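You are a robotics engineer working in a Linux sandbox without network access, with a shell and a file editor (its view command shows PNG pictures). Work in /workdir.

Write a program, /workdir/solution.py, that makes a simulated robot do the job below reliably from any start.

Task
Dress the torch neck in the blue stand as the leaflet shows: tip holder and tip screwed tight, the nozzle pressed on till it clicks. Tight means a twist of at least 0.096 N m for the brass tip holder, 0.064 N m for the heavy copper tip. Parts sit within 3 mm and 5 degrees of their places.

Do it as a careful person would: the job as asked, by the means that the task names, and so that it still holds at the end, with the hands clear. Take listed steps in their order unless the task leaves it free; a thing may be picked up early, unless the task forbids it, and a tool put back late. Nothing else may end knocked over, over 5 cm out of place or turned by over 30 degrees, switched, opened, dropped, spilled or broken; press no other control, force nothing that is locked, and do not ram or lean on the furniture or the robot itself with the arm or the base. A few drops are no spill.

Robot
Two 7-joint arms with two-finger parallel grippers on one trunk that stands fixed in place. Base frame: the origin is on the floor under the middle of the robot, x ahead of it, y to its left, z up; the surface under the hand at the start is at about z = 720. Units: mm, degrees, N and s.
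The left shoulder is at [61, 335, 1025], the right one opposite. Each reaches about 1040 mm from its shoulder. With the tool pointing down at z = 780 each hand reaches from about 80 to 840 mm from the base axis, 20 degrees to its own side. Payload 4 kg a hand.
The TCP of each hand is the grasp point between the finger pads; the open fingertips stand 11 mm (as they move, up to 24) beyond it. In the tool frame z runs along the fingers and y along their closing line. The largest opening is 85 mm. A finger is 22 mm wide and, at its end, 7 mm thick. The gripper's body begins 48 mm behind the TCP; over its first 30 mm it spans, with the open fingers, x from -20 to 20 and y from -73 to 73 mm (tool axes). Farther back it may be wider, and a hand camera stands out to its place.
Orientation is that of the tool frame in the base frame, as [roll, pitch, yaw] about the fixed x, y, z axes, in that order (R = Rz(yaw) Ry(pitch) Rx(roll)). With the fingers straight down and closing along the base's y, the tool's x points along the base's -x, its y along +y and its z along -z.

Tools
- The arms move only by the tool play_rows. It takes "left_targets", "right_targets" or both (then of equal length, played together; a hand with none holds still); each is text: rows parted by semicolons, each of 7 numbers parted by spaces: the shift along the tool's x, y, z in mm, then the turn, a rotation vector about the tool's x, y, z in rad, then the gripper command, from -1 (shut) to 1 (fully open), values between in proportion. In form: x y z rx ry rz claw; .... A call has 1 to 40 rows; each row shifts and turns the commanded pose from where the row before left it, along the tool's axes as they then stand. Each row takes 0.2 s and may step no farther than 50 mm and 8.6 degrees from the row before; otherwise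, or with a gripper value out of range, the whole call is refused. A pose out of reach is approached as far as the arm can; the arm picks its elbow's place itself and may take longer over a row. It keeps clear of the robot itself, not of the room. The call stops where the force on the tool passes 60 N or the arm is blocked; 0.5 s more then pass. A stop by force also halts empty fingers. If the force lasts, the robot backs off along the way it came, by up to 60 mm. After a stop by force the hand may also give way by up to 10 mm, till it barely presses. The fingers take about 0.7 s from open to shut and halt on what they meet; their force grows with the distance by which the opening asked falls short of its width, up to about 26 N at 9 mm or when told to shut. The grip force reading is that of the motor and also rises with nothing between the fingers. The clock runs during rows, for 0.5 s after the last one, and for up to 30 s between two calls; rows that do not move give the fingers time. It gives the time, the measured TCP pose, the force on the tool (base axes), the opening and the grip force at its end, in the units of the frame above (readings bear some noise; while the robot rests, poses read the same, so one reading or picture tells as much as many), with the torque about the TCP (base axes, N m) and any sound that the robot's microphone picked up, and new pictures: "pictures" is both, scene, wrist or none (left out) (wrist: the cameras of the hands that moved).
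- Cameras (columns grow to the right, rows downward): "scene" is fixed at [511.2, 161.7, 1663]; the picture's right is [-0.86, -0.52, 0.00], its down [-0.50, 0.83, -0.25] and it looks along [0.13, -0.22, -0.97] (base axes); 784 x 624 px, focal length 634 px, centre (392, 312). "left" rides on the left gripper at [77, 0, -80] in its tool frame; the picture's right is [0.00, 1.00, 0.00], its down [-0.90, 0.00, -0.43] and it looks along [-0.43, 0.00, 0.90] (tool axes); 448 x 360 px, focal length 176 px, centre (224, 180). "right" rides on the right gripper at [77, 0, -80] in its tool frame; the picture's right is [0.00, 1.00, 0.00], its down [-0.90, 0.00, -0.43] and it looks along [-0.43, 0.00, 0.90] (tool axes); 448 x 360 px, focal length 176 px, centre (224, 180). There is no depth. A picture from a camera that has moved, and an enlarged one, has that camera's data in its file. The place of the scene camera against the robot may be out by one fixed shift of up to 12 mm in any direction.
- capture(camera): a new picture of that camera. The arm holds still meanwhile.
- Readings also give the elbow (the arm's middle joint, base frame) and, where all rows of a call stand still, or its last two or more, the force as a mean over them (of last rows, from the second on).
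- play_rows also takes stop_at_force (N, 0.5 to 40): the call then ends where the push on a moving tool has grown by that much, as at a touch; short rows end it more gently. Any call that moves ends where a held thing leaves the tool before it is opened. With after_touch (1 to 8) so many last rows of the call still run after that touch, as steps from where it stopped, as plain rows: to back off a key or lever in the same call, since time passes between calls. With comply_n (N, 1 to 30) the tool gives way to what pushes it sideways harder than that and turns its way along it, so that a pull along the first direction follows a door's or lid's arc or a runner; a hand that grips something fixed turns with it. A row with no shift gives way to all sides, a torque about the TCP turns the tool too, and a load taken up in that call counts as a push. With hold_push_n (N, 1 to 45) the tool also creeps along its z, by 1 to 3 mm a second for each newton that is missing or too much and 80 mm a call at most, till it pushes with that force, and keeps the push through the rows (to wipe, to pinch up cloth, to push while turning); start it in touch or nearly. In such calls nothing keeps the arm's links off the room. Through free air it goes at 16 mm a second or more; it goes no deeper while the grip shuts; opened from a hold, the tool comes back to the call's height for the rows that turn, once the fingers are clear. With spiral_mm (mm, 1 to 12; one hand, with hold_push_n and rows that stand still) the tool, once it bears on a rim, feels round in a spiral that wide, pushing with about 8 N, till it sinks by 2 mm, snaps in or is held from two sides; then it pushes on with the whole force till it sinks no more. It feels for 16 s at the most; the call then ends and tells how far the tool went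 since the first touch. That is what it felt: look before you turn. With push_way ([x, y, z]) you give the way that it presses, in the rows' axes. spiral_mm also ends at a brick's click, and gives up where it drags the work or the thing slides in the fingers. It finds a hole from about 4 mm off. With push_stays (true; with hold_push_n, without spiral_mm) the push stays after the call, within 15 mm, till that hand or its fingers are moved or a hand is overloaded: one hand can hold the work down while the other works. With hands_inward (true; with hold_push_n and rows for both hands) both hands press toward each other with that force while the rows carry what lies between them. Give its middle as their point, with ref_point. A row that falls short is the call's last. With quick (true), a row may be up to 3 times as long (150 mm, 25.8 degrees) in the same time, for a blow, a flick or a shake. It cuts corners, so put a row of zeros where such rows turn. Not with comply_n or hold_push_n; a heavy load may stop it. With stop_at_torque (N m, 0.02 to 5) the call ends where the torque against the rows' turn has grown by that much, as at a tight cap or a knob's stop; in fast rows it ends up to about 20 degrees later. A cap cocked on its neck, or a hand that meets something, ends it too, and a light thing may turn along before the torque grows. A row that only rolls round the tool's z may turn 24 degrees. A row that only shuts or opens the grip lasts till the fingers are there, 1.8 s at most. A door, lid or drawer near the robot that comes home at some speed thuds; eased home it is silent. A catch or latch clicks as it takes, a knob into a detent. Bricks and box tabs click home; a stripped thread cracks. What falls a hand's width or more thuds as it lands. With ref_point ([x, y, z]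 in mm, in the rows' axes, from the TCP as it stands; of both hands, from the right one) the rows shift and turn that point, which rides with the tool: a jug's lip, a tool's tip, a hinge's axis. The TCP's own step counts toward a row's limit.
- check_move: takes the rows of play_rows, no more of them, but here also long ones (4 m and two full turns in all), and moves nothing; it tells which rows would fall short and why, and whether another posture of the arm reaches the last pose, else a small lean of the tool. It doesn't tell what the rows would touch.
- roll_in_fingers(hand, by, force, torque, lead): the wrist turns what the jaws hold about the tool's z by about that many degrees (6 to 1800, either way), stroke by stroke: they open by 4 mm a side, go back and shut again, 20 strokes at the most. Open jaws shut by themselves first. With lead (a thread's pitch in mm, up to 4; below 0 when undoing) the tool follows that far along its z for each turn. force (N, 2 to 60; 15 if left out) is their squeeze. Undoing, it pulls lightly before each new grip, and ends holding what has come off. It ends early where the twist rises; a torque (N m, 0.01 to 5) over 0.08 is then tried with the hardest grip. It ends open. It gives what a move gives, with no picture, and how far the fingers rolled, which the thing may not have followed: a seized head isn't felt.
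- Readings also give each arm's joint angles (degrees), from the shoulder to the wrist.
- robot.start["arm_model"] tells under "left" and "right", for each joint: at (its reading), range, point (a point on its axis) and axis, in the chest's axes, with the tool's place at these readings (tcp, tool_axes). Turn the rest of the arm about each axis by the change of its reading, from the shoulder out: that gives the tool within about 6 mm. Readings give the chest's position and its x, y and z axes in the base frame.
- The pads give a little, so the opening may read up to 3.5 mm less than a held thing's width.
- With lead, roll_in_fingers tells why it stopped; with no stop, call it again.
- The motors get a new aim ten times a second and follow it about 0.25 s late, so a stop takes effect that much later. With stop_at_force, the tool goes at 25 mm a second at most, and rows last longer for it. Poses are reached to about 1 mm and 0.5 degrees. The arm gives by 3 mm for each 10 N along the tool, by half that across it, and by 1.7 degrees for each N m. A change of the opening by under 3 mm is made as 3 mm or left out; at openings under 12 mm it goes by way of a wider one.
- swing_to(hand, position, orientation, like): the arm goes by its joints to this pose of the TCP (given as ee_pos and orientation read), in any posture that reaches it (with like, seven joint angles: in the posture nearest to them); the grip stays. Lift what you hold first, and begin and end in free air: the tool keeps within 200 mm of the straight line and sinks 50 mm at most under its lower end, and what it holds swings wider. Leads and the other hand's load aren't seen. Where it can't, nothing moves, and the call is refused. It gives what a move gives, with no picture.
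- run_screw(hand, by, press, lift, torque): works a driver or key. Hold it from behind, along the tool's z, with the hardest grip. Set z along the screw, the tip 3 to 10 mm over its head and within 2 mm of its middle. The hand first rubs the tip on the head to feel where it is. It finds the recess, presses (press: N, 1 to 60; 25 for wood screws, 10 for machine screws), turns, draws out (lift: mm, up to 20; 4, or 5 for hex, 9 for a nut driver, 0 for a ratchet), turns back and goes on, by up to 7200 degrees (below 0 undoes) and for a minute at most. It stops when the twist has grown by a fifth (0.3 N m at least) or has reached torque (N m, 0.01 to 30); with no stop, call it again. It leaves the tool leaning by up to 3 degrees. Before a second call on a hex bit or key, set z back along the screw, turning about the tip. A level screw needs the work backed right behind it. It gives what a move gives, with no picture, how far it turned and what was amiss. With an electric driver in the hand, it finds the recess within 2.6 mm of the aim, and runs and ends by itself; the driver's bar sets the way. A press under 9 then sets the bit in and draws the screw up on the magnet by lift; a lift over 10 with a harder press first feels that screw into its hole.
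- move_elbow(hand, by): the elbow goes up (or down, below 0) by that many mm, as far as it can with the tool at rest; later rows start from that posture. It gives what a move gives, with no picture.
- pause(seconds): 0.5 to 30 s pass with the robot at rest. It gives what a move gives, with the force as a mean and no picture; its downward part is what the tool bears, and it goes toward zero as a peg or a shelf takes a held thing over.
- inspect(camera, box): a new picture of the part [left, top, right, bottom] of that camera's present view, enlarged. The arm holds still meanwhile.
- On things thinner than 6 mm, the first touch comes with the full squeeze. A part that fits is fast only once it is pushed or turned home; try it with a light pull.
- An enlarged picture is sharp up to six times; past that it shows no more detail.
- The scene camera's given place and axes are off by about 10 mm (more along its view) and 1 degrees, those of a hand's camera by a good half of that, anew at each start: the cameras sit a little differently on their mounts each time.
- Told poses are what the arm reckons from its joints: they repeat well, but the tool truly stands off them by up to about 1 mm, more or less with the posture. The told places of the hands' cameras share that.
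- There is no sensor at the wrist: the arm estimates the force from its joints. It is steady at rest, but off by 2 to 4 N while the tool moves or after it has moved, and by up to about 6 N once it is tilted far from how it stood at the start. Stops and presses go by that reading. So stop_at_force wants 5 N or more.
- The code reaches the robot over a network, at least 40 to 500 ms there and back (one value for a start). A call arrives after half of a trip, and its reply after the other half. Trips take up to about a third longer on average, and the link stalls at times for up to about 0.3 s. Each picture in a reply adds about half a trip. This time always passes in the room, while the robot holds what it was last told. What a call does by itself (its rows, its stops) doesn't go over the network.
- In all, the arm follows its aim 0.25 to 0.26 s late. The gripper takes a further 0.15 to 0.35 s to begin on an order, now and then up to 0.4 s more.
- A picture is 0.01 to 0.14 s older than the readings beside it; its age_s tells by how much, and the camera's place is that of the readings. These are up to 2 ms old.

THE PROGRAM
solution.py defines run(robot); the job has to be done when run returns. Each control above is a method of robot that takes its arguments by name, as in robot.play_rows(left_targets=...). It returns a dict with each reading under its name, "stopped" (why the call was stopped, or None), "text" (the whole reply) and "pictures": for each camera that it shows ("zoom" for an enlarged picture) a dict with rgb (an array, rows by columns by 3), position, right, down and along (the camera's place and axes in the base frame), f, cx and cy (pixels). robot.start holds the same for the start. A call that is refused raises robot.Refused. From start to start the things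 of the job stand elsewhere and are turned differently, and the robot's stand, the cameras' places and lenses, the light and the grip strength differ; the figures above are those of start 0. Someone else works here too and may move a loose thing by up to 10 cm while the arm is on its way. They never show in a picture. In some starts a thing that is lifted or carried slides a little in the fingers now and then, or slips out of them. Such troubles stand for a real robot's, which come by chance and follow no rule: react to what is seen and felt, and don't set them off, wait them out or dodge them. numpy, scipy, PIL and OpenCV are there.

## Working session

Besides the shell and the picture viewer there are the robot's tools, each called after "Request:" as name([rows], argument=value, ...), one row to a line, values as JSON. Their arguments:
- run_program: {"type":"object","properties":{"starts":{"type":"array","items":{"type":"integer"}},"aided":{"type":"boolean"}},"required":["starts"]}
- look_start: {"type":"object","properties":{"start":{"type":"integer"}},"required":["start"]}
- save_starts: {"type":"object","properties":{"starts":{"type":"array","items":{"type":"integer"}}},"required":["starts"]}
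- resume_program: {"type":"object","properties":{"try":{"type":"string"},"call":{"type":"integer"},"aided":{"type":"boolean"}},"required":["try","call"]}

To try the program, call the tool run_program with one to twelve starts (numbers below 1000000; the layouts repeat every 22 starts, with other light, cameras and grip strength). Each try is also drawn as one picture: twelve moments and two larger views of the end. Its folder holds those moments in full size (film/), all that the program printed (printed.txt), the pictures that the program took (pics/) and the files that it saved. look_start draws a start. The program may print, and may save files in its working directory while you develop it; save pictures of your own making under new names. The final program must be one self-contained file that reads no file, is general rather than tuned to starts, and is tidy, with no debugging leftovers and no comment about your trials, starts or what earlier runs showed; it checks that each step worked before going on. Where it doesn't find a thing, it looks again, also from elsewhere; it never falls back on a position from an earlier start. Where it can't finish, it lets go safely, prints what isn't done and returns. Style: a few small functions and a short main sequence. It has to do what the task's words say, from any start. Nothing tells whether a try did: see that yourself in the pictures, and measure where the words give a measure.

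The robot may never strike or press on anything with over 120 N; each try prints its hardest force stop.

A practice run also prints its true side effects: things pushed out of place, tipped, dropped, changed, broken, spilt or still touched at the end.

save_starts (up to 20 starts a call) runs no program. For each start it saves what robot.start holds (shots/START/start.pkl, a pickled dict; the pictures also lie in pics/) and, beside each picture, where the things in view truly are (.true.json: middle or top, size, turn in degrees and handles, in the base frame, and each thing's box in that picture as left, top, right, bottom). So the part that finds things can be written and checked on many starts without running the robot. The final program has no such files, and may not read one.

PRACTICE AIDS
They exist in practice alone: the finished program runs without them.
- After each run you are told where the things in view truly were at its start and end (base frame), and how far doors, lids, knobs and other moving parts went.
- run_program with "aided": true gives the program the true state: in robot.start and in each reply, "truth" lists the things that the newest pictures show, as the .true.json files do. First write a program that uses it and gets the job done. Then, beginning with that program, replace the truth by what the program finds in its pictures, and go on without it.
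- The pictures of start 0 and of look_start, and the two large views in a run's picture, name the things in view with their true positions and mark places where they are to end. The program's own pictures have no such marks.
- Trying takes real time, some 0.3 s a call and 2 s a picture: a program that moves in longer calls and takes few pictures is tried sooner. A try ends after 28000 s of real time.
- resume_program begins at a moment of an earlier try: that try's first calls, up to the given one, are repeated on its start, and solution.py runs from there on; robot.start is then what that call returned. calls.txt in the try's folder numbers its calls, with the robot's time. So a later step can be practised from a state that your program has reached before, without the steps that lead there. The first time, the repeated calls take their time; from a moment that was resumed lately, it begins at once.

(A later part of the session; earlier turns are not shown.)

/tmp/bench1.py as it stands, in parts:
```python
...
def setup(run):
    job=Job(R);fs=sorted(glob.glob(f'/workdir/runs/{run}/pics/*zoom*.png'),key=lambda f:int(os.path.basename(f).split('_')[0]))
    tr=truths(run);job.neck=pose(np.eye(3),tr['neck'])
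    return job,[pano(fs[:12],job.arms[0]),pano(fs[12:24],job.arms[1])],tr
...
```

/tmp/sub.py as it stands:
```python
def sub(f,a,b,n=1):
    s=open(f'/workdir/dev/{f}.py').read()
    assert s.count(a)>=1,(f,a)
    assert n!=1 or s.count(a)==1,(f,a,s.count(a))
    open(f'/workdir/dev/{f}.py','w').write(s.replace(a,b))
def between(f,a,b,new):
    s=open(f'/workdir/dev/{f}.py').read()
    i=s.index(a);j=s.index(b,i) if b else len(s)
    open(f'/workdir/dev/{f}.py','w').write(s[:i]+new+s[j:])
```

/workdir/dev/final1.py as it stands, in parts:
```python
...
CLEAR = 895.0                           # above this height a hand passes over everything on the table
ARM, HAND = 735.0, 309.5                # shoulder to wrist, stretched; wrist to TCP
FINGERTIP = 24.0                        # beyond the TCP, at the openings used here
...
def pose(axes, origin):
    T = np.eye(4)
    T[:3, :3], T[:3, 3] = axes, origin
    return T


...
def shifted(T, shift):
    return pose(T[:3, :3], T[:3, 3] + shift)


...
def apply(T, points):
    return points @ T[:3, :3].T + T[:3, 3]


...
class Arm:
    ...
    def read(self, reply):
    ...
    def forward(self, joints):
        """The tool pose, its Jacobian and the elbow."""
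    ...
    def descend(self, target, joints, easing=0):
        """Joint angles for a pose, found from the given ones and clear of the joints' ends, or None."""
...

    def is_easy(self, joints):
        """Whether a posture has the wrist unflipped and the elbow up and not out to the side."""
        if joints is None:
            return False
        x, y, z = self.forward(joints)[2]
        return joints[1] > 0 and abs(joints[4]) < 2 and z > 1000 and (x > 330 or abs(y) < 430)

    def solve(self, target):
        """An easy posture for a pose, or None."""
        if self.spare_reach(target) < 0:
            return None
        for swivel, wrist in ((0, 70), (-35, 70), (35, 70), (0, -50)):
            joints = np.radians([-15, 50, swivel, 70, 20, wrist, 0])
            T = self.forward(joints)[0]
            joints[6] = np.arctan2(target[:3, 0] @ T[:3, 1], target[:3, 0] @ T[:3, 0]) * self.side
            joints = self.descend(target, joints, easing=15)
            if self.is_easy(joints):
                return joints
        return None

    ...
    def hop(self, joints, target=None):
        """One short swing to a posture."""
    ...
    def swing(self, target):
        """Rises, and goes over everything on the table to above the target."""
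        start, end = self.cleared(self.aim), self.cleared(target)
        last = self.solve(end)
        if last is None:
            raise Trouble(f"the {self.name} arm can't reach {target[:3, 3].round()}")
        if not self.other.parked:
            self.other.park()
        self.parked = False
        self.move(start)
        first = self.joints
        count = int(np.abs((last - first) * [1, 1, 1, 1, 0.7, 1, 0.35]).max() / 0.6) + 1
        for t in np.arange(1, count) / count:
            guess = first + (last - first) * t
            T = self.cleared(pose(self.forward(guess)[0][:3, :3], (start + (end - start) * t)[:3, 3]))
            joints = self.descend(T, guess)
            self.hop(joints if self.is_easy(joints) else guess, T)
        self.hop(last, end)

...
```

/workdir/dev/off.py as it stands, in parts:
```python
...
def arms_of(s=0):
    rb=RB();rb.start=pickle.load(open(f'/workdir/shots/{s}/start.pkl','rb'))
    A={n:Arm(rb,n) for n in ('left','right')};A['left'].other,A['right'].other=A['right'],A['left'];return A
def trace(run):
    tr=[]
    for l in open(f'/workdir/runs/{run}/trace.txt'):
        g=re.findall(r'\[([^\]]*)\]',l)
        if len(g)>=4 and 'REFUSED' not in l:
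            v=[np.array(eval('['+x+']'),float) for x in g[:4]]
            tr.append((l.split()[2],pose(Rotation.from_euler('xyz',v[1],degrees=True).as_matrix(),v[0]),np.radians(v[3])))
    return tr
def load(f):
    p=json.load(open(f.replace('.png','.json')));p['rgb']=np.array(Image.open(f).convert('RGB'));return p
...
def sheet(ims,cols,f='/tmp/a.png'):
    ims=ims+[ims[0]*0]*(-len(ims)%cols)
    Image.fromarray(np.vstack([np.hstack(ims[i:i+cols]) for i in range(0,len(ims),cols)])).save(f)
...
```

View /workdir/runs/038_start42/film.png

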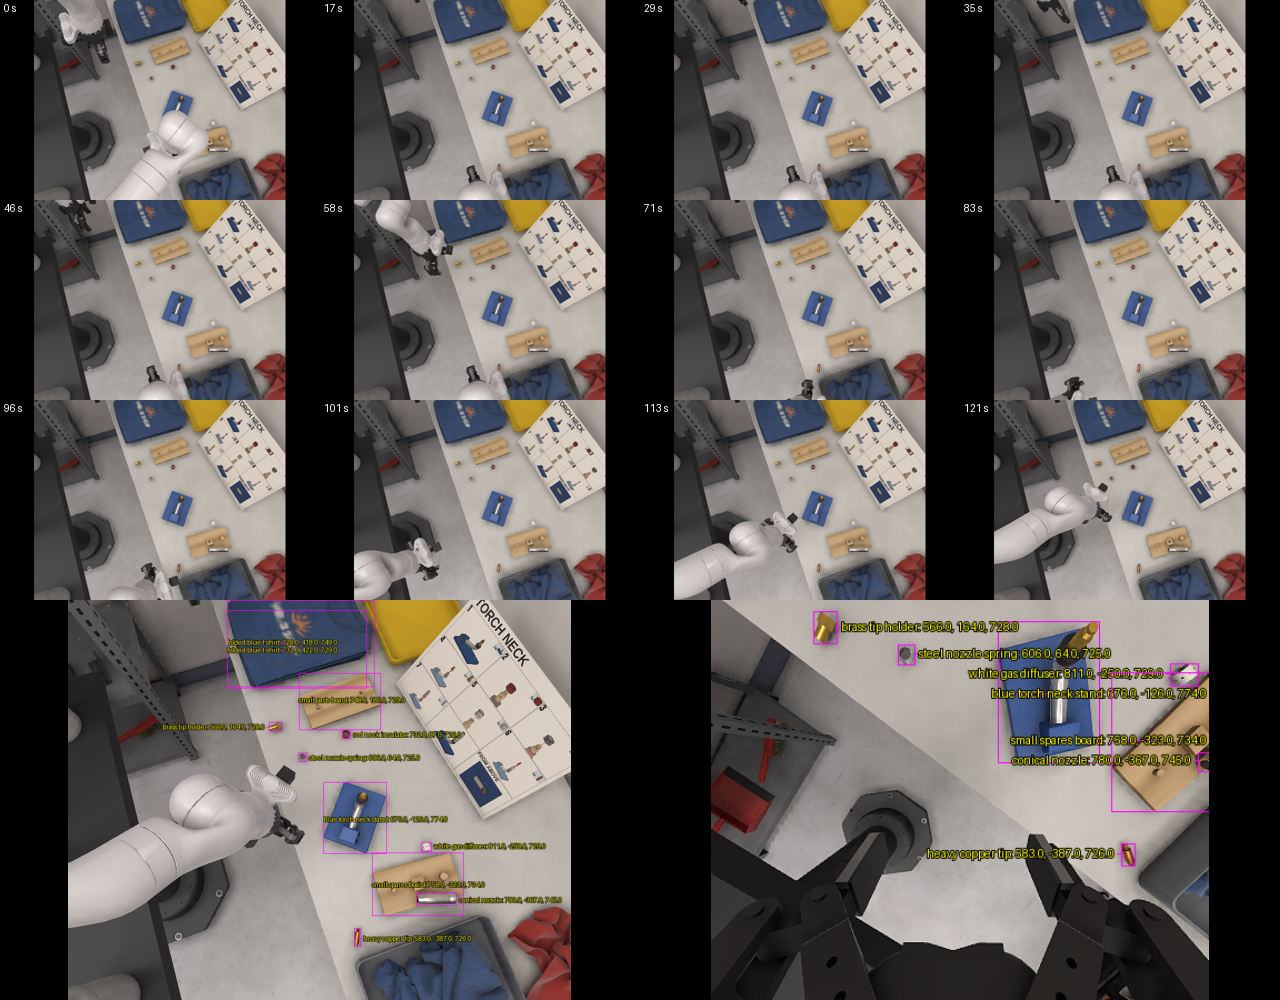

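View /workdir/runs/037_start42/pics/000_scene.png

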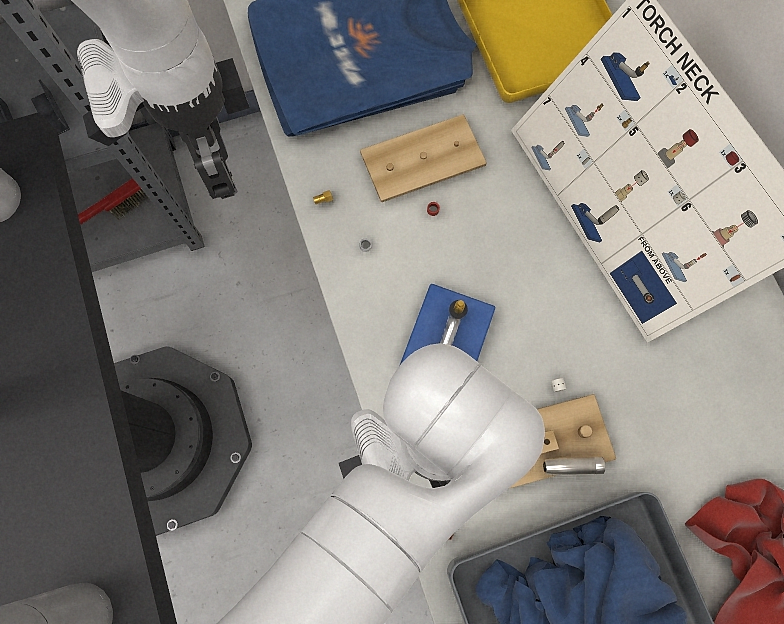

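View /tmp/pan0.png

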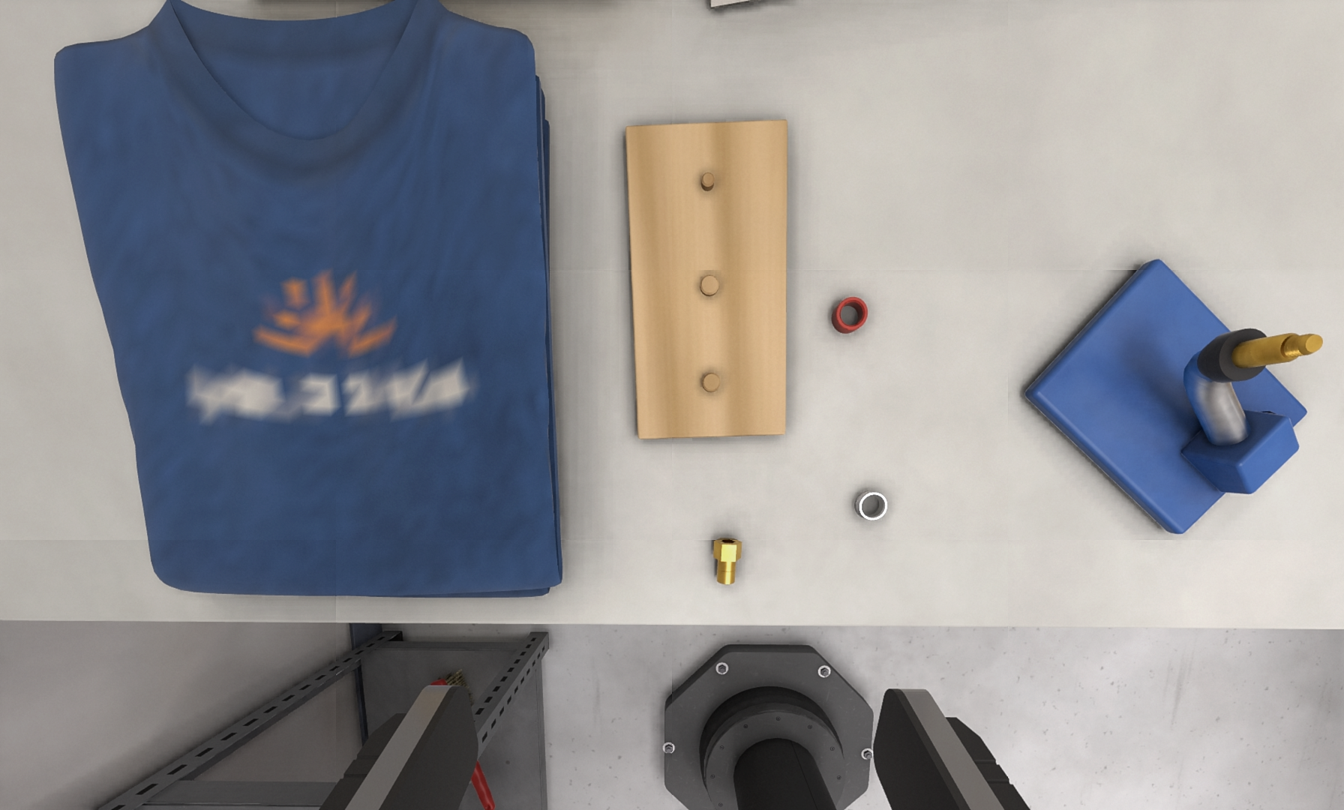

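```bash
cd /workdir; cat > /tmp/near.py <<'E'
exec(open('/workdir/dev/off.py').read())
def gap(e,w,side):
    P=np.linspace(e,w,12);dx=np.maximum(P[:,0]-240,0);dy=np.maximum(475-side*P[:,1],0);return np.hypot(dx,dy).min()
for d in sorted(glob.glob('/workdir/runs/03[1258]_*')):
    out={'left':[],'right':[]};stops=[]
    for l in open(d+'/trace.txt'):
        g=re.findall(r'\[([^\]]*)\]',l)
        if len(g)>=5 and 'REFUSED' not in l:
            v=[np.array(eval('['+x+']'),float) for x in g[:5]];h=l.split()[2];n=int(l.split()[0])
            T=pose(Rotation.from_euler('xyz',v[1],degrees=True).as_matrix(),v[0])
            out[h].append((round(gap(v[4],apply(T,-HAND*Z),1 if h=='left' else -1)),n,l.split()[1][:5],v[0].round().tolist()))
            if 'blocked' in l or '60 N' in l: stops.append(n)
    print(d[-11:],*[min(o for o in out[h] if o[1]>8) for h in out],stops)
E
python3 /tmp/near.py
```

```text
031_start12 (99, 454, 'swing', [575.0, 159.0, 967.0]) (36, 752, 'swing', [627.0, -186.0, 936.0]) []
031_start13 (81, 531, 'swing', [563.0, 169.0, 966.0]) (46, 777, 'swing', [591.0, -125.0, 936.0]) []
031_start14 (97, 405, 'swing', [605.0, 80.0, 933.0]) (50, 715, 'swing', [594.0, -163.0, 972.0]) []
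031_start15 (75, 404, 'swing', [592.0, 197.0, 932.0]) (49, 642, 'swing', [618.0, -149.0, 938.0]) []
031_start16 (103, 460, 'swing', [481.0, 401.0, 1000.0]) (93, 305, 'play_', [502.0, -403.0, 920.0]) []
031_start17 (87, 143, 'swing', [530.0, 365.0, 925.0]) (25, 596, 'swing', [630.0, -206.0, 938.0]) []
031_start18 (25, 1206, 'play_', [385.0, 508.0, 925.0]) (27, 1244, 'play_', [348.0, -480.0, 926.0]) []
031_start19 (17, 489, 'play_', [366.0, 512.0, 921.0]) (7, 739, 'swing', [570.0, -190.0, 939.0]) []
031_start20 (40, 515, 'play_', [414.0, 495.0, 920.0]) (0, 879, 'swing', [620.0, -273.0, 937.0]) []
031_start21 (105, 20, 'swing', [480.0, 401.0, 1000.0]) (0, 796, 'swing', [618.0, -240.0, 945.0]) []
032_start22 (102, 485, 'swing', [540.0, 150.0, 967.0]) (10, 708, 'swing', [571.0, -251.0, 934.0]) []
032_start23 (103, 19, 'swing', [480.0, 401.0, 1000.0]) (77, 744, 'play_', [607.0, -449.0, 926.0]) []
032_start24 (53, 306, 'swing', [584.0, 162.0, 930.0]) (43, 829, 'swing', [580.0, -151.0, 976.0]) []
032_start25 (57, 431, 'swing', [557.0, 121.0, 940.0]) (15, 767, 'swing', [536.0, -159.0, 971.0]) []
032_start26 (99, 448, 'swing', [540.0, 174.0, 955.0]) (26, 597, 'swing', [598.0, -173.0, 936.0]) []
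032_start27 (35, 339, 'swing', [593.0, 250.0, 931.0]) (88, 901, 'swing', [602.0, -97.0, 975.0]) []
032_start28 (17, 379, 'swing', [528.0, 161.0, 937.0]) (34, 950, 'swing', [544.0, -146.0, 975.0]) []
032_start29 (103, 426, 'swing', [576.0, 156.0, 966.0]) (32, 921, 'swing', [605.0, -175.0, 939.0]) []
032_start30 (61, 632, 'swing', [598.0, 142.0, 930.0]) (47, 1108, 'swing', [592.0, -163.0, 971.0]) []
032_start31 (104, 364, 'play_', [616.0, 375.0, 921.0]) (46, 650, 'swing', [612.0, -154.0, 935.0]) []
035_start32 (98, 443, 'swing', [531.0, 76.0, 932.0]) (60, 1021, 'play_', [420.0, -461.0, 925.0]) []
035_start33 (106, 332, 'swing', [610.0, 99.0, 967.0]) (20, 584, 'swing', [615.0, -230.0, 930.0]) []
035_start34 (97, 350, 'swing', [574.0, 159.0, 967.0]) (35, 610, 'swing', [627.0, -182.0, 938.0]) []
035_start35 (97, 330, 'swing', [563.0, 169.0, 967.0]) (45, 542, 'swing', [591.0, -126.0, 937.0]) []
035_start36 (100, 409, 'swing', [604.0, 80.0, 932.0]) (53, 707, 'swing', [593.0, -163.0, 970.0]) []
035_start37 (46, 406, 'swing', [592.0, 153.0, 934.0]) (48, 640, 'swing', [617.0, -149.0, 938.0]) []
035_start38 (55, 816, 'play_', [623.0, 558.0, 921.0]) (93, 199, 'play_', [503.0, -402.0, 920.0]) []
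035_start39 (82, 331, 'swing', [572.0, 154.0, 971.0]) (30, 544, 'swing', [630.0, -206.0, 935.0]) []
035_start40 (103, 19, 'swing', [480.0, 401.0, 1000.0]) (14, 1223, 'swing', [613.0, -202.0, 952.0]) []
035_start41 (52, 501, 'play_', [380.0, 454.0, 920.0]) (3, 675, 'swing', [569.0, -191.0, 940.0]) []
038_start42 (29, 10, 'play_', [456.0, 553.0, 920.0]) (3, 42, 'play_', [394.0, -570.0, 920.0]) [7, 10]
```

```bash
cd /workdir; cat > /tmp/rooms.py <<'E'
from PIL import Image,ImageDraw
import glob
RUNS=[f'032_start{n}' for n in range(22,32)]+['035_start32','035_start33']+[f'031_start{n}' for n in range(12,22)]
W,H=300,239
S=Image.new('RGB',(W*6,H*4))
for i,r in enumerate(RUNS):
    im=Image.open(f'/workdir/runs/{r}/pics/000_scene.png').convert('RGB').resize((W,H),Image.LANCZOS);ImageDraw.Draw(im).text((3,3),str(i),fill=(255,255,0))
    S.paste(im,(i%6*W,i//6*H))
S.save('/tmp/a.png')
E
python3 /tmp/rooms.py; sed -n '870,884p' runs/031_start20/trace.txt | cut -c1-230; grep -E "^(87[6-9]|88[0-3]) " runs/031_start20/trace.txt | cut -c1-230;  grep -E "^(37[6-9]|38[0-3]) " runs/032_start28/trace.txt | cut -c1-230
```

```text
876 play_rows right 1554.7 [583.4, -386.5, 919.9] [-180.0, -0.4, -117.5] F [1.9, -0.2, 1.7] w 12.0 J [-8.9, 35.8, -4.8, 80.3, 3.5, 64.2, -114.0] [302.0, -373.2, 1367.0] 
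877 swing_to right 1557.4 [595.7, -348.8, 926.5] [-165.1, 0.6, -82.0] F [1.4, 0.6, 1.3] w 12.0 J [-14.9, 28.8, -15.7, 95.1, 6.4, 42.5, -84.3] [253.1, -387.0, 1394.1] 
878 swing_to right 1560.2 [607.7, -310.3, 932.5] [-150.4, -11.1, -50.6] F [3.1, -1.1, 1.2] w 12.0 J [-28.4, 27.4, -31.7, 108.5, 5.6, 18.5, -49.2] [223.9, -425.9, 1399.8] 
879 swing_to right 1562.7 [620.0, -272.7, 937.4] [-140.2, -34.4, -30.1] F [1.1, -0.2, 0.3] w 12.0 J [-39.2, 33.9, -43.4, 121.7, 21.2, -12.4, -29.7] [235.1, -482.0, 1375.9] 
880 swing_to right 1565.7 [632.1, -235.1, 943.0] [-135.0, -63.0, -21.7] F [3.3, 0.4, 0.3] w 12.0 J [-33.3, 46.0, -36.8, 131.4, 24.2, -51.2, 0.9] [307.0, -500.0, 1320.0] 
881 swing_to right 1568.7 [644.4, -196.5, 949.0] [3.2, -88.3, -163.2] F [1.7, 0.2, 0.4] w 12.0 J [-23.3, 68.1, -38.0, 132.3, 23.1, -90.4, 37.7] [414.8, -489.8, 1185.0] 
882 play_rows right 1570.5 [644.6, -197.1, 885.8] [14.3, -88.7, -174.2] F [2.4, 1.3, 1.1] w 12.0 J [-21.5, 77.4, -32.8, 128.4, 28.9, -94.6, 39.1] [439.0, -486.0, 1119.9] 
376 play_rows left 625.9 [510.8, 312.5, 777.8] [180.0, 6.3, 98.8] F [-0.9, 0.0, -0.3] w 12.8 J [-5.6, 40.4, -5.0, 106.0, -5.5, 33.1, -92.4] [330.1, 362.0, 1345.9] 
377 play_rows left 627.7 [511.0, 312.7, 922.4] [180.0, 6.3, 98.8] F [-0.1, 0.6, -1.2] w 12.8 J [-4.6, 26.0, -3.4, 97.4, -5.7, 56.0, -94.0] [243.1, 349.9, 1403.0] 
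378 swing_to left 631.0 [519.7, 236.3, 929.2] [167.7, 1.9, 37.6] F [-1.2, 0.4, -0.7] w 12.8 J [-14.3, 26.5, -26.8, 100.1, 2.5, 48.1, -48.6] [238.1, 381.9, 1402.0] 
379 swing_to left 634.5 [528.5, 160.6, 936.7] [147.0, -28.3, -9.6] F [-2.6, -2.8, -1.0] w 12.8 J [-46.7, 45.8, -69.6, 114.2, 20.7, 20.4, -4.7] [257.0, 553.0, 1322.2] 
380 swing_to left 638.6 [536.5, 85.4, 943.8] [-152.7, -88.8, -82.8] F [0.0, -4.5, -2.2] w 12.8 J [-43.1, 81.5, -59.7, 131.3, 48.1, -42.4, 47.7] [356.9, 620.0, 1093.0] 
381 play_rows left 640.0 [536.7, 85.6, 873.4] [-150.9, -88.9, -84.5] F [-2.1, -3.3, -0.7] w 12.8 J [-43.0, 91.8, -53.5, 127.0, 57.0, -42.8, 49.9] [361.9, 623.0, 1017.0] 
```

View /tmp/a.png

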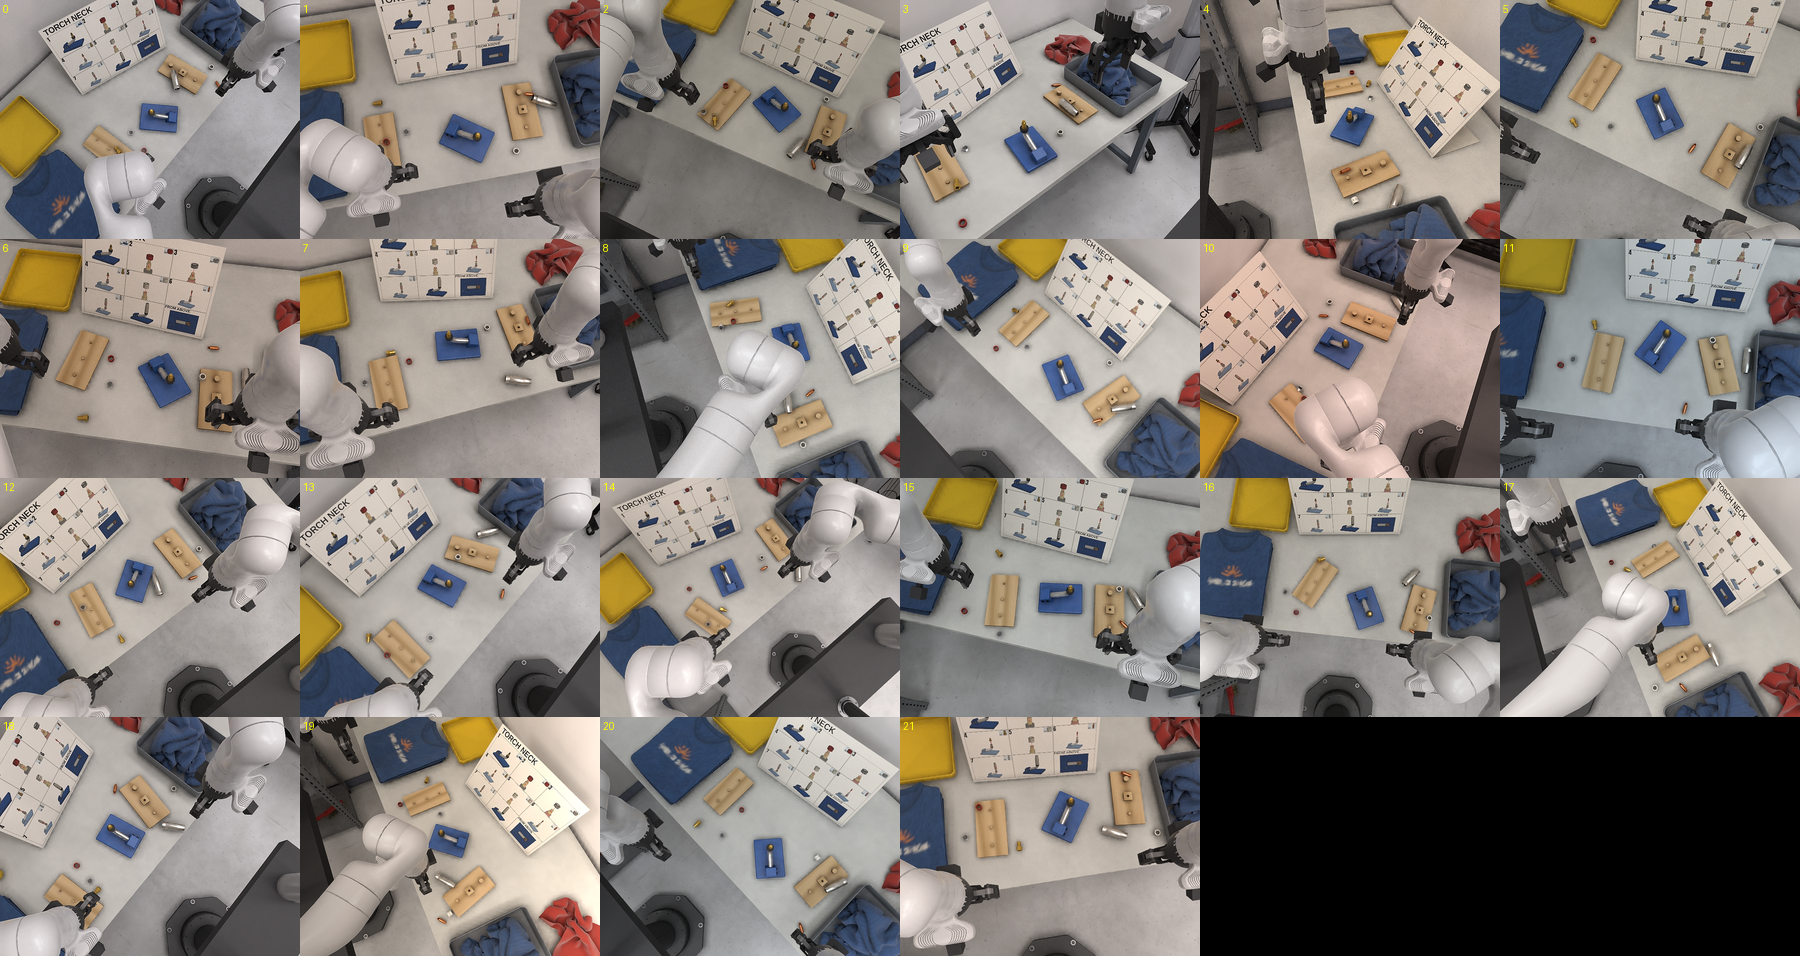

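```bash
cd /workdir; python3 - <<'E'
import json,glob
for s in sorted(glob.glob('shots/*'),key=lambda s:int(s.split('/')[1])):
    o={}
    for f in glob.glob(s+'/pics/*.true.json'):
        d=json.load(open(f))
        d=d if isinstance(d,list) else d.get('things',d)
        for t in d:
            if 'tray' in t['name'] or 'folded' in t['name'] or 'leaflet' in t['name']: o[t['name']]=(t.get('centre') or t.get('middle'),t.get('turn'))
    print(s,o)
E
cat > /tmp/rack.py <<'E'
__name__='x'
exec(open('/tmp/bench1.py').read())
ims=[]
for run in RUNS:
    fs=sorted(glob.glob(f'/workdir/runs/{run}/pics/*zoom*.png'),key=lambda f:int(os.path.basename(f).split('_')[0]))
    im=np.hstack([load(f)['rgb'] for f in fs[8:10]]);im=np.clip((im/255.)**.7*255,0,255).astype(np.uint8)
    im=cv2.resize(im,None,fx=.5,fy=.5,interpolation=cv2.INTER_AREA);cv2.putText(im,run[-2:],(3,14),0,.5,(255,255,0));ims.append(im)
sheet(ims,4)
E
python3 /tmp/rack.py
```

```text
shots/0 {}
shots/1 {'grey laundry tray': ([710.0, -550.0, 750.0], None)}
shots/2 {'folded blue t-shirt': ([732.0, 622.0, 729.0], None)}
shots/3 {}
shots/4 {'grey laundry tray': ([660.0, -450.0, 750.0], None), 'folded blue t-shirt': ([682.0, 522.0, 729.0], None)}
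shots/5 {}
shots/6 {'grey laundry tray': ([660.0, -350.0, 750.0], None), 'folded blue t-shirt': ([682.0, 622.0, 729.0], None)}
shots/7 {'grey laundry tray': ([660.0, -500.0, 750.0], None), 'folded blue t-shirt': ([677.0, 467.0, 749.0], None)}
shots/8 {'folded blue t-shirt': ([682.0, 522.0, 729.0], None)}
shots/9 {'folded blue t-shirt': ([682.0, 522.0, 729.0], None), 'grey laundry tray': ([660.0, -450.0, 750.0], None)}
shots/10 {'grey laundry tray': ([660.0, -550.0, 750.0], None)}
shots/11 {'folded blue t-shirt': ([682.0, 422.0, 729.0], None), 'grey laundry tray': ([660.0, -550.0, 750.0], None)}
shots/22 {'folded blue t-shirt': ([682.0, 422.0, 729.0], None), 'grey laundry tray': ([660.0, -550.0, 750.0], None)}
shots/27 {}
shots/30 {'folded blue t-shirt': ([682.0, 522.0, 729.0], None), 'grey laundry tray': ([660.0, -450.0, 750.0], None)}
shots/33 {}
shots/49 {'folded blue t-shirt': ([732.0, 622.0, 729.0], None), 'grey laundry tray': ([710.0, -350.0, 750.0], None)}
shots/52 {'folded blue t-shirt': ([682.0, 522.0, 729.0], None), 'grey laundry tray': ([660.0, -450.0, 750.0], None)}
```

View /tmp/a.png

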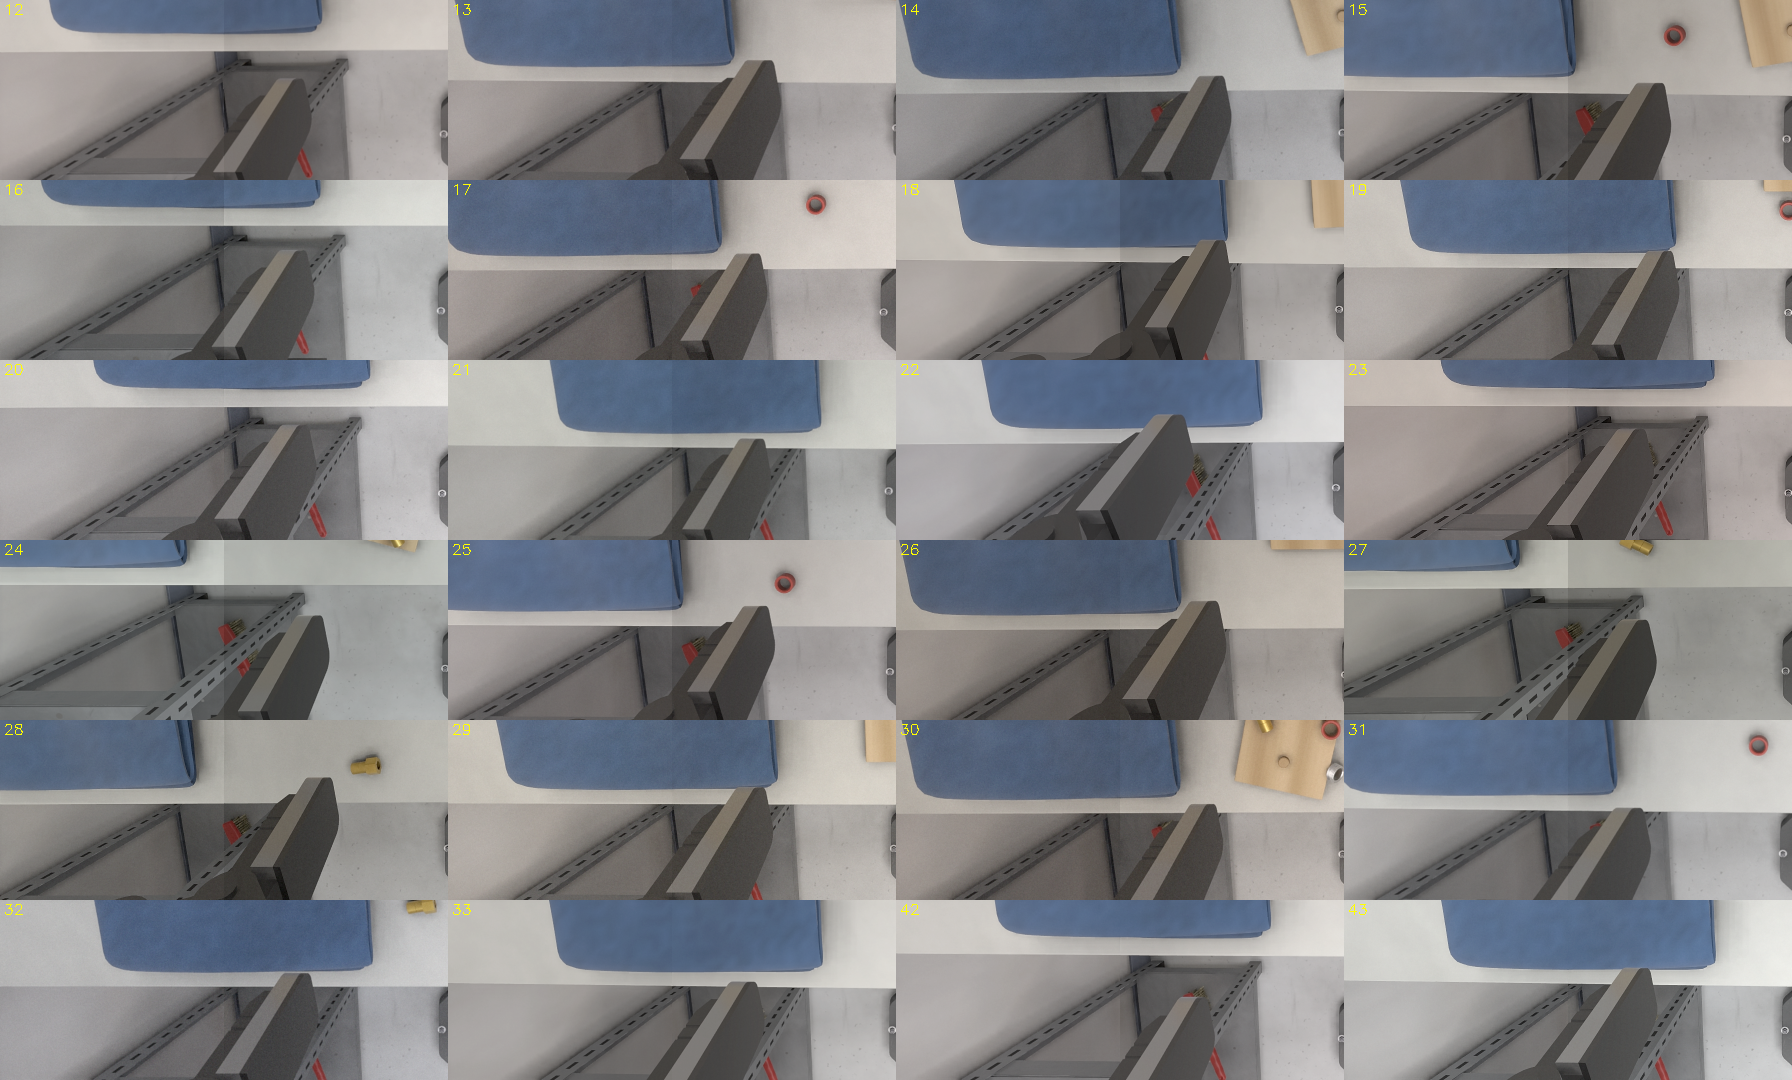

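```bash
cd /workdir; grep -l "outside" runs/*/trace.txt | head -30; grep -h "outside" runs/*/trace.txt | cut -c1-290 | head -20; cat > /tmp/near.py <<'E'
exec(open('/workdir/dev/off.py').read())
def gap(e,w,side):
    P=np.linspace(e,w,22);dx=P[:,0]-240;dy=475-side*P[:,1];return (np.hypot(np.maximum(dx,0),np.maximum(dy,0))+np.minimum(np.maximum(dx,dy),0)).min()
for d in sorted(glob.glob('/workdir/runs/03[1258]_*')):
    out={'left':[],'right':[]};stops=[]
    for l in open(d+'/trace.txt'):
        g=re.findall(r'\[([^\]]*)\]',l)
        if len(g)>=5 and 'REFUSED' not in l:
            v=[np.array(eval('['+x+']'),float) for x in g[:5]];h=l.split()[2];n=int(l.split()[0]);s=1 if h=='left' else -1
            out[h].append((round(gap(np.array([61,335*s,1025]),v[4],s)),n,l.split()[1][:5],v[4].round().tolist()))
    print(d[-11:],*[min(o for o in out[h]) for h in out])
E
python3 /tmp/near.py
```

```text
runs/038_start42/trace.txt
10 play_rows left 26.7 [456.0, 552.8, 919.8] [180.0, -14.9, 22.0] F [-1.6, -0.9, 1.8] w 85.2 J [-30.7, 18.9, 0.5, 111.6, -4.4, 34.9, 12.4] [174.1, 404.1, 1423.0] stopped in row 4 (left hand): the arm was blocked (forearm on something outside); the commanded pose is now the measured one
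031_start12 (60, 1, 'swing', [254.0, 417.0, 1388.0]) (33, 752, 'swing', [270.0, -454.0, 1368.0])
031_start13 (65, 1, 'swing', [231.0, 410.0, 1401.0]) (39, 777, 'swing', [280.0, -452.0, 1362.0])
031_start14 (77, 406, 'swing', [324.0, 422.0, 1339.0]) (50, 715, 'swing', [230.0, -425.0, 1398.0])
031_start15 (49, 1, 'swing', [264.0, 432.0, 1378.0]) (44, 642, 'swing', [278.0, -445.0, 1366.0])
031_start16 (100, 580, 'swing', [326.0, 391.0, 1345.0]) (82, 1018, 'swing', [391.0, -435.0, 1262.0])
031_start17 (87, 143, 'swing', [256.0, 389.0, 1393.0]) (22, 596, 'swing', [261.0, -462.0, 1370.0])
031_start18 (104, 693, 'swing', [208.0, 371.0, 1417.0]) (27, 3, 'swing', [229.0, -448.0, 1392.0])
031_start19 (78, 302, 'swing', [280.0, 406.0, 1375.0]) (7, 739, 'swing', [236.0, -468.0, 1381.0])
031_start20 (98, 515, 'play_', [132.0, 377.0, 1437.0]) (-5, 879, 'swing', [235.0, -482.0, 1376.0])
031_start21 (111, 330, 'swing', [189.0, 364.0, 1424.0]) (0, 796, 'swing', [240.0, -477.0, 1376.0])
032_start22 (102, 485, 'swing', [194.0, 373.0, 1421.0]) (-40, 709, 'swing', [256.0, -595.0, 1287.0])
032_start23 (110, 19, 'swing', [189.0, 365.0, 1424.0]) (65, 775, 'play_', [418.0, -476.0, 1190.0])
032_start24 (53, 306, 'swing', [251.0, 423.0, 1388.0]) (43, 829, 'swing', [224.0, -432.0, 1399.0])
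032_start25 (-25, 436, 'play_', [333.0, 650.0, 1008.0]) (15, 767, 'swing', [201.0, -460.0, 1399.0])
032_start26 (99, 448, 'swing', [186.0, 376.0, 1424.0]) (25, 597, 'swing', [261.0, -459.0, 1371.0])
032_start27 (35, 339, 'swing', [224.0, 440.0, 1396.0]) (88, 901, 'swing', [250.0, -387.0, 1396.0])
032_start28 (-29, 389, 'play_', [325.0, 657.0, 1025.0]) (34, 950, 'swing', [206.0, -441.0, 1403.0])
032_start29 (103, 261, 'swing', [344.0, 390.0, 1329.0]) (32, 921, 'swing', [261.0, -451.0, 1374.0])
032_start30 (61, 632, 'swing', [273.0, 423.0, 1376.0]) (47, 1108, 'swing', [230.0, -428.0, 1397.0])
032_start31 (98, 1, 'swing', [205.0, 377.0, 1417.0]) (42, 650, 'swing', [275.0, -446.0, 1367.0])
035_start32 (98, 443, 'swing', [253.0, 378.0, 1396.0]) (84, 3, 'swing', [225.0, -391.0, 1407.0])
035_start33 (97, 144, 'play_', [393.0, 410.0, 1270.0]) (20, 584, 'swing', [248.0, -457.0, 1380.0])
035_start34 (97, 350, 'swing', [213.0, 378.0, 1414.0]) (23, 610, 'swing', [275.0, -470.0, 1358.0])
035_start35 (89, 307, 'swing', [301.0, 399.0, 1363.0]) (39, 542, 'swing', [279.0, -452.0, 1363.0])
035_start36 (79, 410, 'swing', [323.0, 418.0, 1341.0]) (53, 707, 'swing', [229.0, -422.0, 1399.0])
035_start37 (43, 1, 'swing', [209.0, 432.0, 1405.0]) (43, 640, 'swing', [278.0, -446.0, 1366.0])
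035_start38 (50, 816, 'play_', [283.0, 440.0, 1364.0]) (101, 199, 'play_', [186.0, -374.0, 1424.0])
035_start39 (82, 331, 'swing', [215.0, 393.0, 1411.0]) (28, 544, 'swing', [264.0, -457.0, 1370.0])
035_start40 (105, 423, 'swing', [210.0, 370.0, 1416.0]) (-16, 907, 'swing', [347.0, -615.0, 1141.0])
035_start41 (56, 1, 'swing', [262.0, 423.0, 1382.0]) (3, 675, 'swing', [235.0, -472.0, 1380.0])
038_start42 (71, 10, 'play_', [174.0, 404.0, 1423.0]) (76, 43, 'play_', [201.0, -399.0, 1415.0])
```

```bash
cd /workdir; mkdir -p dev/old37; cp dev/[a-h]_*.py dev/old37/; cat > /tmp/ed.py <<'E'
exec(open('/tmp/sub.py').read())
sub('a_base','''ARM, HAND =''','''RACK = np.array([240.0, 475.0])         # the tall rack on the left lies behind and beyond this corner
ARM, HAND =''')
between('b_arm','    def is_easy','    def solve','''    def is_easy(self, joints):
        """Whether a posture has the wrist unflipped, the elbow up and not far out, and the arm clear of the rack."""
        if joints is None:
            return False
        T, _, elbow = self.forward(joints)
        limbs = np.linspace(elbow, [self.pivots[1], apply(T, -HAND * Z)], 20)[..., :2]
        clear = np.linalg.norm(np.maximum((limbs - RACK) * [1, -1], 0), axis=2).min() > 60
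        x, y, z = elbow
        return clear and joints[1] > 0 and abs(joints[4]) < 2 and z > 1000 and (x > 330 or abs(y) < 430)

''')
sub('b_arm','''            joints = self.descend(T, guess)
            self.hop(joints if self.is_easy(joints) else guess, T)
''','''            postures = (self.descend(T, guess + swivel * np.array([1, 0, 1, 0, 0, 0, 0])) for swivel in (0, 0.2, 0.4))
            self.hop(next(filter(self.is_easy, postures), guess), T)
''')
E
python3 /tmp/ed.py; cat > /tmp/sw.py <<'E'
exec(open('/workdir/dev/off.py').read())
A=arms_of(0)
def gap(arm,j):
    T,_,e=arm.forward(j);L=np.linspace(e,[arm.pivots[1],apply(T,-HAND*Z)],20)[...,:2].reshape(-1,2)*[1,arm.side]
    d=(L-RACK)*[1,-1];return (np.linalg.norm(np.maximum(d,0),axis=1)+np.minimum(d.max(1),0)).min()
def path(arm,J):
    g=min(gap(arm,a+(b-a)*t) for a,b in zip(J,J[1:]) for t in np.linspace(0,1,6))
    sink=max(min(arm.forward(a)[0][2,3],arm.forward(b)[0][2,3])-arm.forward(a+(b-a)*t)[0][2,3] for a,b in zip(J,J[1:]) for t in (.3,.5,.7))
    return round(g),round(sink),round(np.degrees(np.abs(np.diff(J,axis=0))[:,:6].max()))
for d in sorted(glob.glob('/workdir/runs/03[125]_*')):
    rows=[]
    for l in open(d+'/trace.txt'):
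        g=re.findall(r'\[([^\]]*)\]',l)
        if len(g)>=5 and 'REFUSED' not in l:
            v=[np.array(eval('['+x+']'),float) for x in g[:5]]
            rows.append((int(l.split()[0]),l.split()[1],l.split()[2],pose(Rotation.from_euler('xyz',v[1],degrees=True).as_matrix(),v[0]),np.radians(v[3])))
    for h in A:
        R=[r for r in rows if r[2]==h];i=1
        while i<len(R):
            k=i
            while k<len(R) and R[k][1]=='swing_to' and (k==i or R[k][0]==R[k-1][0]+1): k+=1
            if k>i+1 and R[i][0]>8:
                arm=A[h];S=R[i-1:k];old=path(arm,[r[4] for r in S])
                if old[0]<(75 if h=='left' else 20):
                    first,last=S[0][4],S[-1][4];J=[first];ch=[]
                    for n,r in enumerate(S[1:-1],1):
                        guess=first+(last-first)*n/(len(S)-1)
                        P=[arm.descend(r[3],guess+s*np.array([1,0,1,0,0,0,0])) for s in (0,.2,.4)]
                        e=[arm.is_easy(p) for p in P];ch.append(e.index(True) if any(e) else '-')
                        J.append(P[e.index(True)] if any(e) else r[4])
                    print(d[-11:],h,S[1][0],'ends',round(gap(arm,first)),round(gap(arm,last)),'old',old,'new',path(arm,J+[last]),ch)
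            i=max(k,i+1)
E
python3 /tmp/sw.py
```

```text
031_start19 left 483 ends 103 71 old (71, -11, 18) new (71, -10, 18) [0]
031_start19 right 737 ends 136 81 old (7, 7, 40) new (7, 7, 46) [0, 0, '-', 2]
031_start20 right 877 ends 110 56 old (-6, 8, 39) new (-6, 7, 45) [0, 0, '-', 2]
031_start21 right 794 ends 140 50 old (0, 6, 40) new (0, 6, 45) [0, 0, '-', 2]
031_start21 right 819 ends 77 140 old (14, 5, 40) new (14, 5, 39) [0, '-', '-', 0, 0]
032_start22 right 707 ends 124 -11 old (-38, 21, 50) new (-38, 21, 50) [0, '-', '-']
032_start22 right 728 ends 17 140 old (-3, 17, 48) new (-3, 16, 48) ['-', '-', 0, 0]
032_start22 right 890 ends 140 -3 old (-5, 19, 49) new (-5, 17, 49) [0, 0, '-']
032_start22 right 912 ends 23 140 old (3, 11, 47) new (3, 11, 47) ['-', 0, 0, 0]
032_start24 left 305 ends 140 140 old (53, 10, 37) new (53, 10, 37) [0, '-', 0, 0]
032_start25 left 429 ends 140 -7 old (-18, 31, 55) new (-18, 31, 55) [0, 2, '-']
032_start25 left 451 ends -17 140 old (-17, 27, 46) new (-17, 26, 46) ['-', 0, 0]
032_start25 right 766 ends 128 103 old (11, 8, 44) new (11, 8, 44) ['-', '-', 0, 0]
032_start27 left 338 ends 135 135 old (36, 9, 40) new (36, 9, 46) [0, '-', 2, 0]
032_start28 left 378 ends 125 -10 old (-24, 36, 63) new (-24, 33, 63) [0, '-']
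032_start28 left 399 ends -22 140 old (-22, 26, 46) new (-22, 25, 46) ['-', 0, 0]
032_start30 left 631 ends 140 140 old (60, 9, 40) new (66, 8, 39) [0, 1, 0]
035_start33 right 583 ends 140 62 old (19, 9, 41) new (19, 10, 46) [0, '-', 2]
035_start37 left 404 ends 133 140 old (46, 10, 36) new (46, 9, 36) [0, 0, '-', 0, 0]
035_start40 right 903 ends 140 -15 old (-17, 14, 40) new (-17, 14, 40) [0, 0, '-', '-']
035_start40 right 923 ends 10 140 old (0, 11, 46) new (0, 11, 46) ['-', '-', 0, 0]
035_start40 right 1221 ends 134 3 old (3, 8, 41) new (3, 9, 41) [0, 0, '-']
035_start41 right 673 ends 138 81 old (3, 7, 40) new (3, 7, 46) [0, 0, '-', 2]
```

```bash
cd /workdir; python3 - <<'E'
s=open('/tmp/sw.py').read()
s=s.replace("P=[arm.descend(r[3],guess+s*np.array([1,0,1,0,0,0,0])) for s in (0,.2,.4)]","P=[arm.descend(shifted(r[3],-s*arm.side*Y),guess) for s in (0,35,70,105)]")
open('/tmp/sw.py','w').write(s)
E
python3 /tmp/sw.py; grep -E "^(33[5-9]|34[0-3]) " runs/032_start27/trace.txt | cut -c1-230
```

```text
031_start19 left 483 ends 103 71 old (71, -11, 18) new (71, -10, 18) [0]
031_start19 right 737 ends 136 81 old (7, 7, 40) new (47, 5, 38) [0, 0, 1, 1]
031_start20 right 877 ends 110 56 old (-6, 8, 39) new (45, 3, 39) [0, 0, 2, 2]
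031_start21 right 794 ends 140 50 old (0, 6, 40) new (50, 6, 38) [0, 0, 2, 2]
031_start21 right 819 ends 77 140 old (14, 5, 40) new (39, 6, 39) [0, 2, 1, 0, 0]
032_start22 right 707 ends 124 -11 old (-38, 21, 50) new (-38, 24, 50) [0, 2, '-']
032_start22 right 728 ends 17 140 old (-3, 17, 48) new (17, 13, 43) [1, 1, 0, 0]
032_start22 right 890 ends 140 -3 old (-5, 19, 49) new (-3, 32, 44) [0, 0, 3]
032_start22 right 912 ends 23 140 old (3, 11, 47) new (23, 21, 45) [3, 0, 0, 0]
032_start24 left 305 ends 140 140 old (53, 10, 37) new (71, 7, 37) [0, 1, 0, 0]
032_start25 left 429 ends 140 -7 old (-18, 31, 55) new (-18, 31, 55) [0, 1, '-']
032_start25 left 451 ends -17 140 old (-17, 27, 46) new (-17, 36, 42) [2, 0, 0]
032_start25 right 766 ends 128 103 old (11, 8, 44) new (51, 5, 45) [2, 1, 0, 0]
032_start27 left 338 ends 135 135 old (36, 9, 40) new (69, 5, 37) [0, 2, 1, 0]
032_start28 left 378 ends 125 -10 old (-24, 36, 63) new (-24, 33, 63) [0, '-']
032_start28 left 399 ends -22 140 old (-22, 26, 46) new (-22, 36, 42) [2, 0, 0]
032_start30 left 631 ends 140 140 old (60, 9, 40) new (89, 8, 39) [0, 1, 0]
035_start33 right 583 ends 140 62 old (19, 9, 41) new (52, 8, 42) [0, 1, 2]
035_start37 left 404 ends 133 140 old (46, 10, 36) new (82, 6, 36) [0, 0, 1, 0, 0]
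035_start40 right 903 ends 140 -15 old (-17, 14, 40) new (-15, 27, 43) [0, 0, 1, 3]
035_start40 right 923 ends 10 140 old (0, 11, 46) new (10, 15, 42) [2, 1, 0, 0]
035_start40 right 1221 ends 134 3 old (3, 8, 41) new (3, 11, 39) [0, 0, 1]
035_start41 right 673 ends 138 81 old (3, 7, 40) new (60, 5, 37) [0, 0, 2, 1]
335 play_rows left 557.1 [561.1, 350.4, 746.9] [179.9, 6.6, -120.6] F [2.5, -0.1, 0.5] w 12.9 J [0.3, 46.7, -1.2, 98.8, 12.7, 32.0, 108.9] [366.1, 334.0, 1312.8] 
336 play_rows left 559.1 [561.6, 350.6, 777.4] [179.9, 6.5, -120.6] F [2.1, -0.6, -0.9] w 12.9 J [-0.4, 43.4, -2.2, 98.1, 12.4, 36.0, 109.5] [349.1, 337.0, 1330.9] 
337 play_rows left 561.0 [561.4, 349.7, 922.2] [179.9, 6.6, -120.7] F [1.7, -0.3, 0.0] w 12.9 J [-1.6, 30.5, -4.3, 89.8, 9.5, 57.1, 113.7] [273.1, 340.9, 1387.9] 
338 swing_to left 563.3 [576.8, 300.5, 926.2] [-159.8, 1.1, -110.6] F [1.3, 1.4, 0.4] w 12.9 J [-14.4, 25.0, -19.1, 104.2, 4.7, 32.6, 105.6] [229.0, 378.9, 1406.9] 
339 swing_to left 565.6 [593.0, 249.8, 931.2] [-143.1, -14.7, -100.5] F [1.2, 0.5, 1.0] w 12.9 J [-31.7, 28.5, -39.5, 116.8, -12.4, 5.6, 109.0] [224.0, 440.2, 1396.0] 
340 swing_to left 569.7 [609.6, 198.5, 936.0] [-131.2, -37.3, -92.7] F [1.1, 2.9, 0.3] w 12.9 J [-22.1, 33.3, -28.7, 128.1, 28.1, -32.0, 48.9] [270.0, 422.1, 1378.0] 
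341 swing_to left 572.5 [625.2, 147.4, 941.6] [-122.5, -63.2, -86.1] F [0.2, 0.1, 1.2] w 12.9 J [-14.0, 49.6, -32.6, 133.9, 10.0, -68.8, 47.4] [367.0, 413.0, 1300.2] 
342 swing_to left 575.0 [642.2, 96.4, 947.1] [-8.6, -89.3, 173.4] F [-0.4, 0.7, 0.0] w 12.9 J [-1.4, 67.9, -40.5, 127.7, -0.6, -100.9, 37.0] [448.1, 345.7, 1187.0] 
343 play_rows left 576.4 [642.6, 96.7, 871.1] [-12.7, -89.3, 177.6] F [0.3, 0.8, -0.6] w 12.9 J [1.4, 78.4, -33.8, 122.9, 5.7, -106.3, 34.8] [472.1, 326.9, 1112.9] 
```

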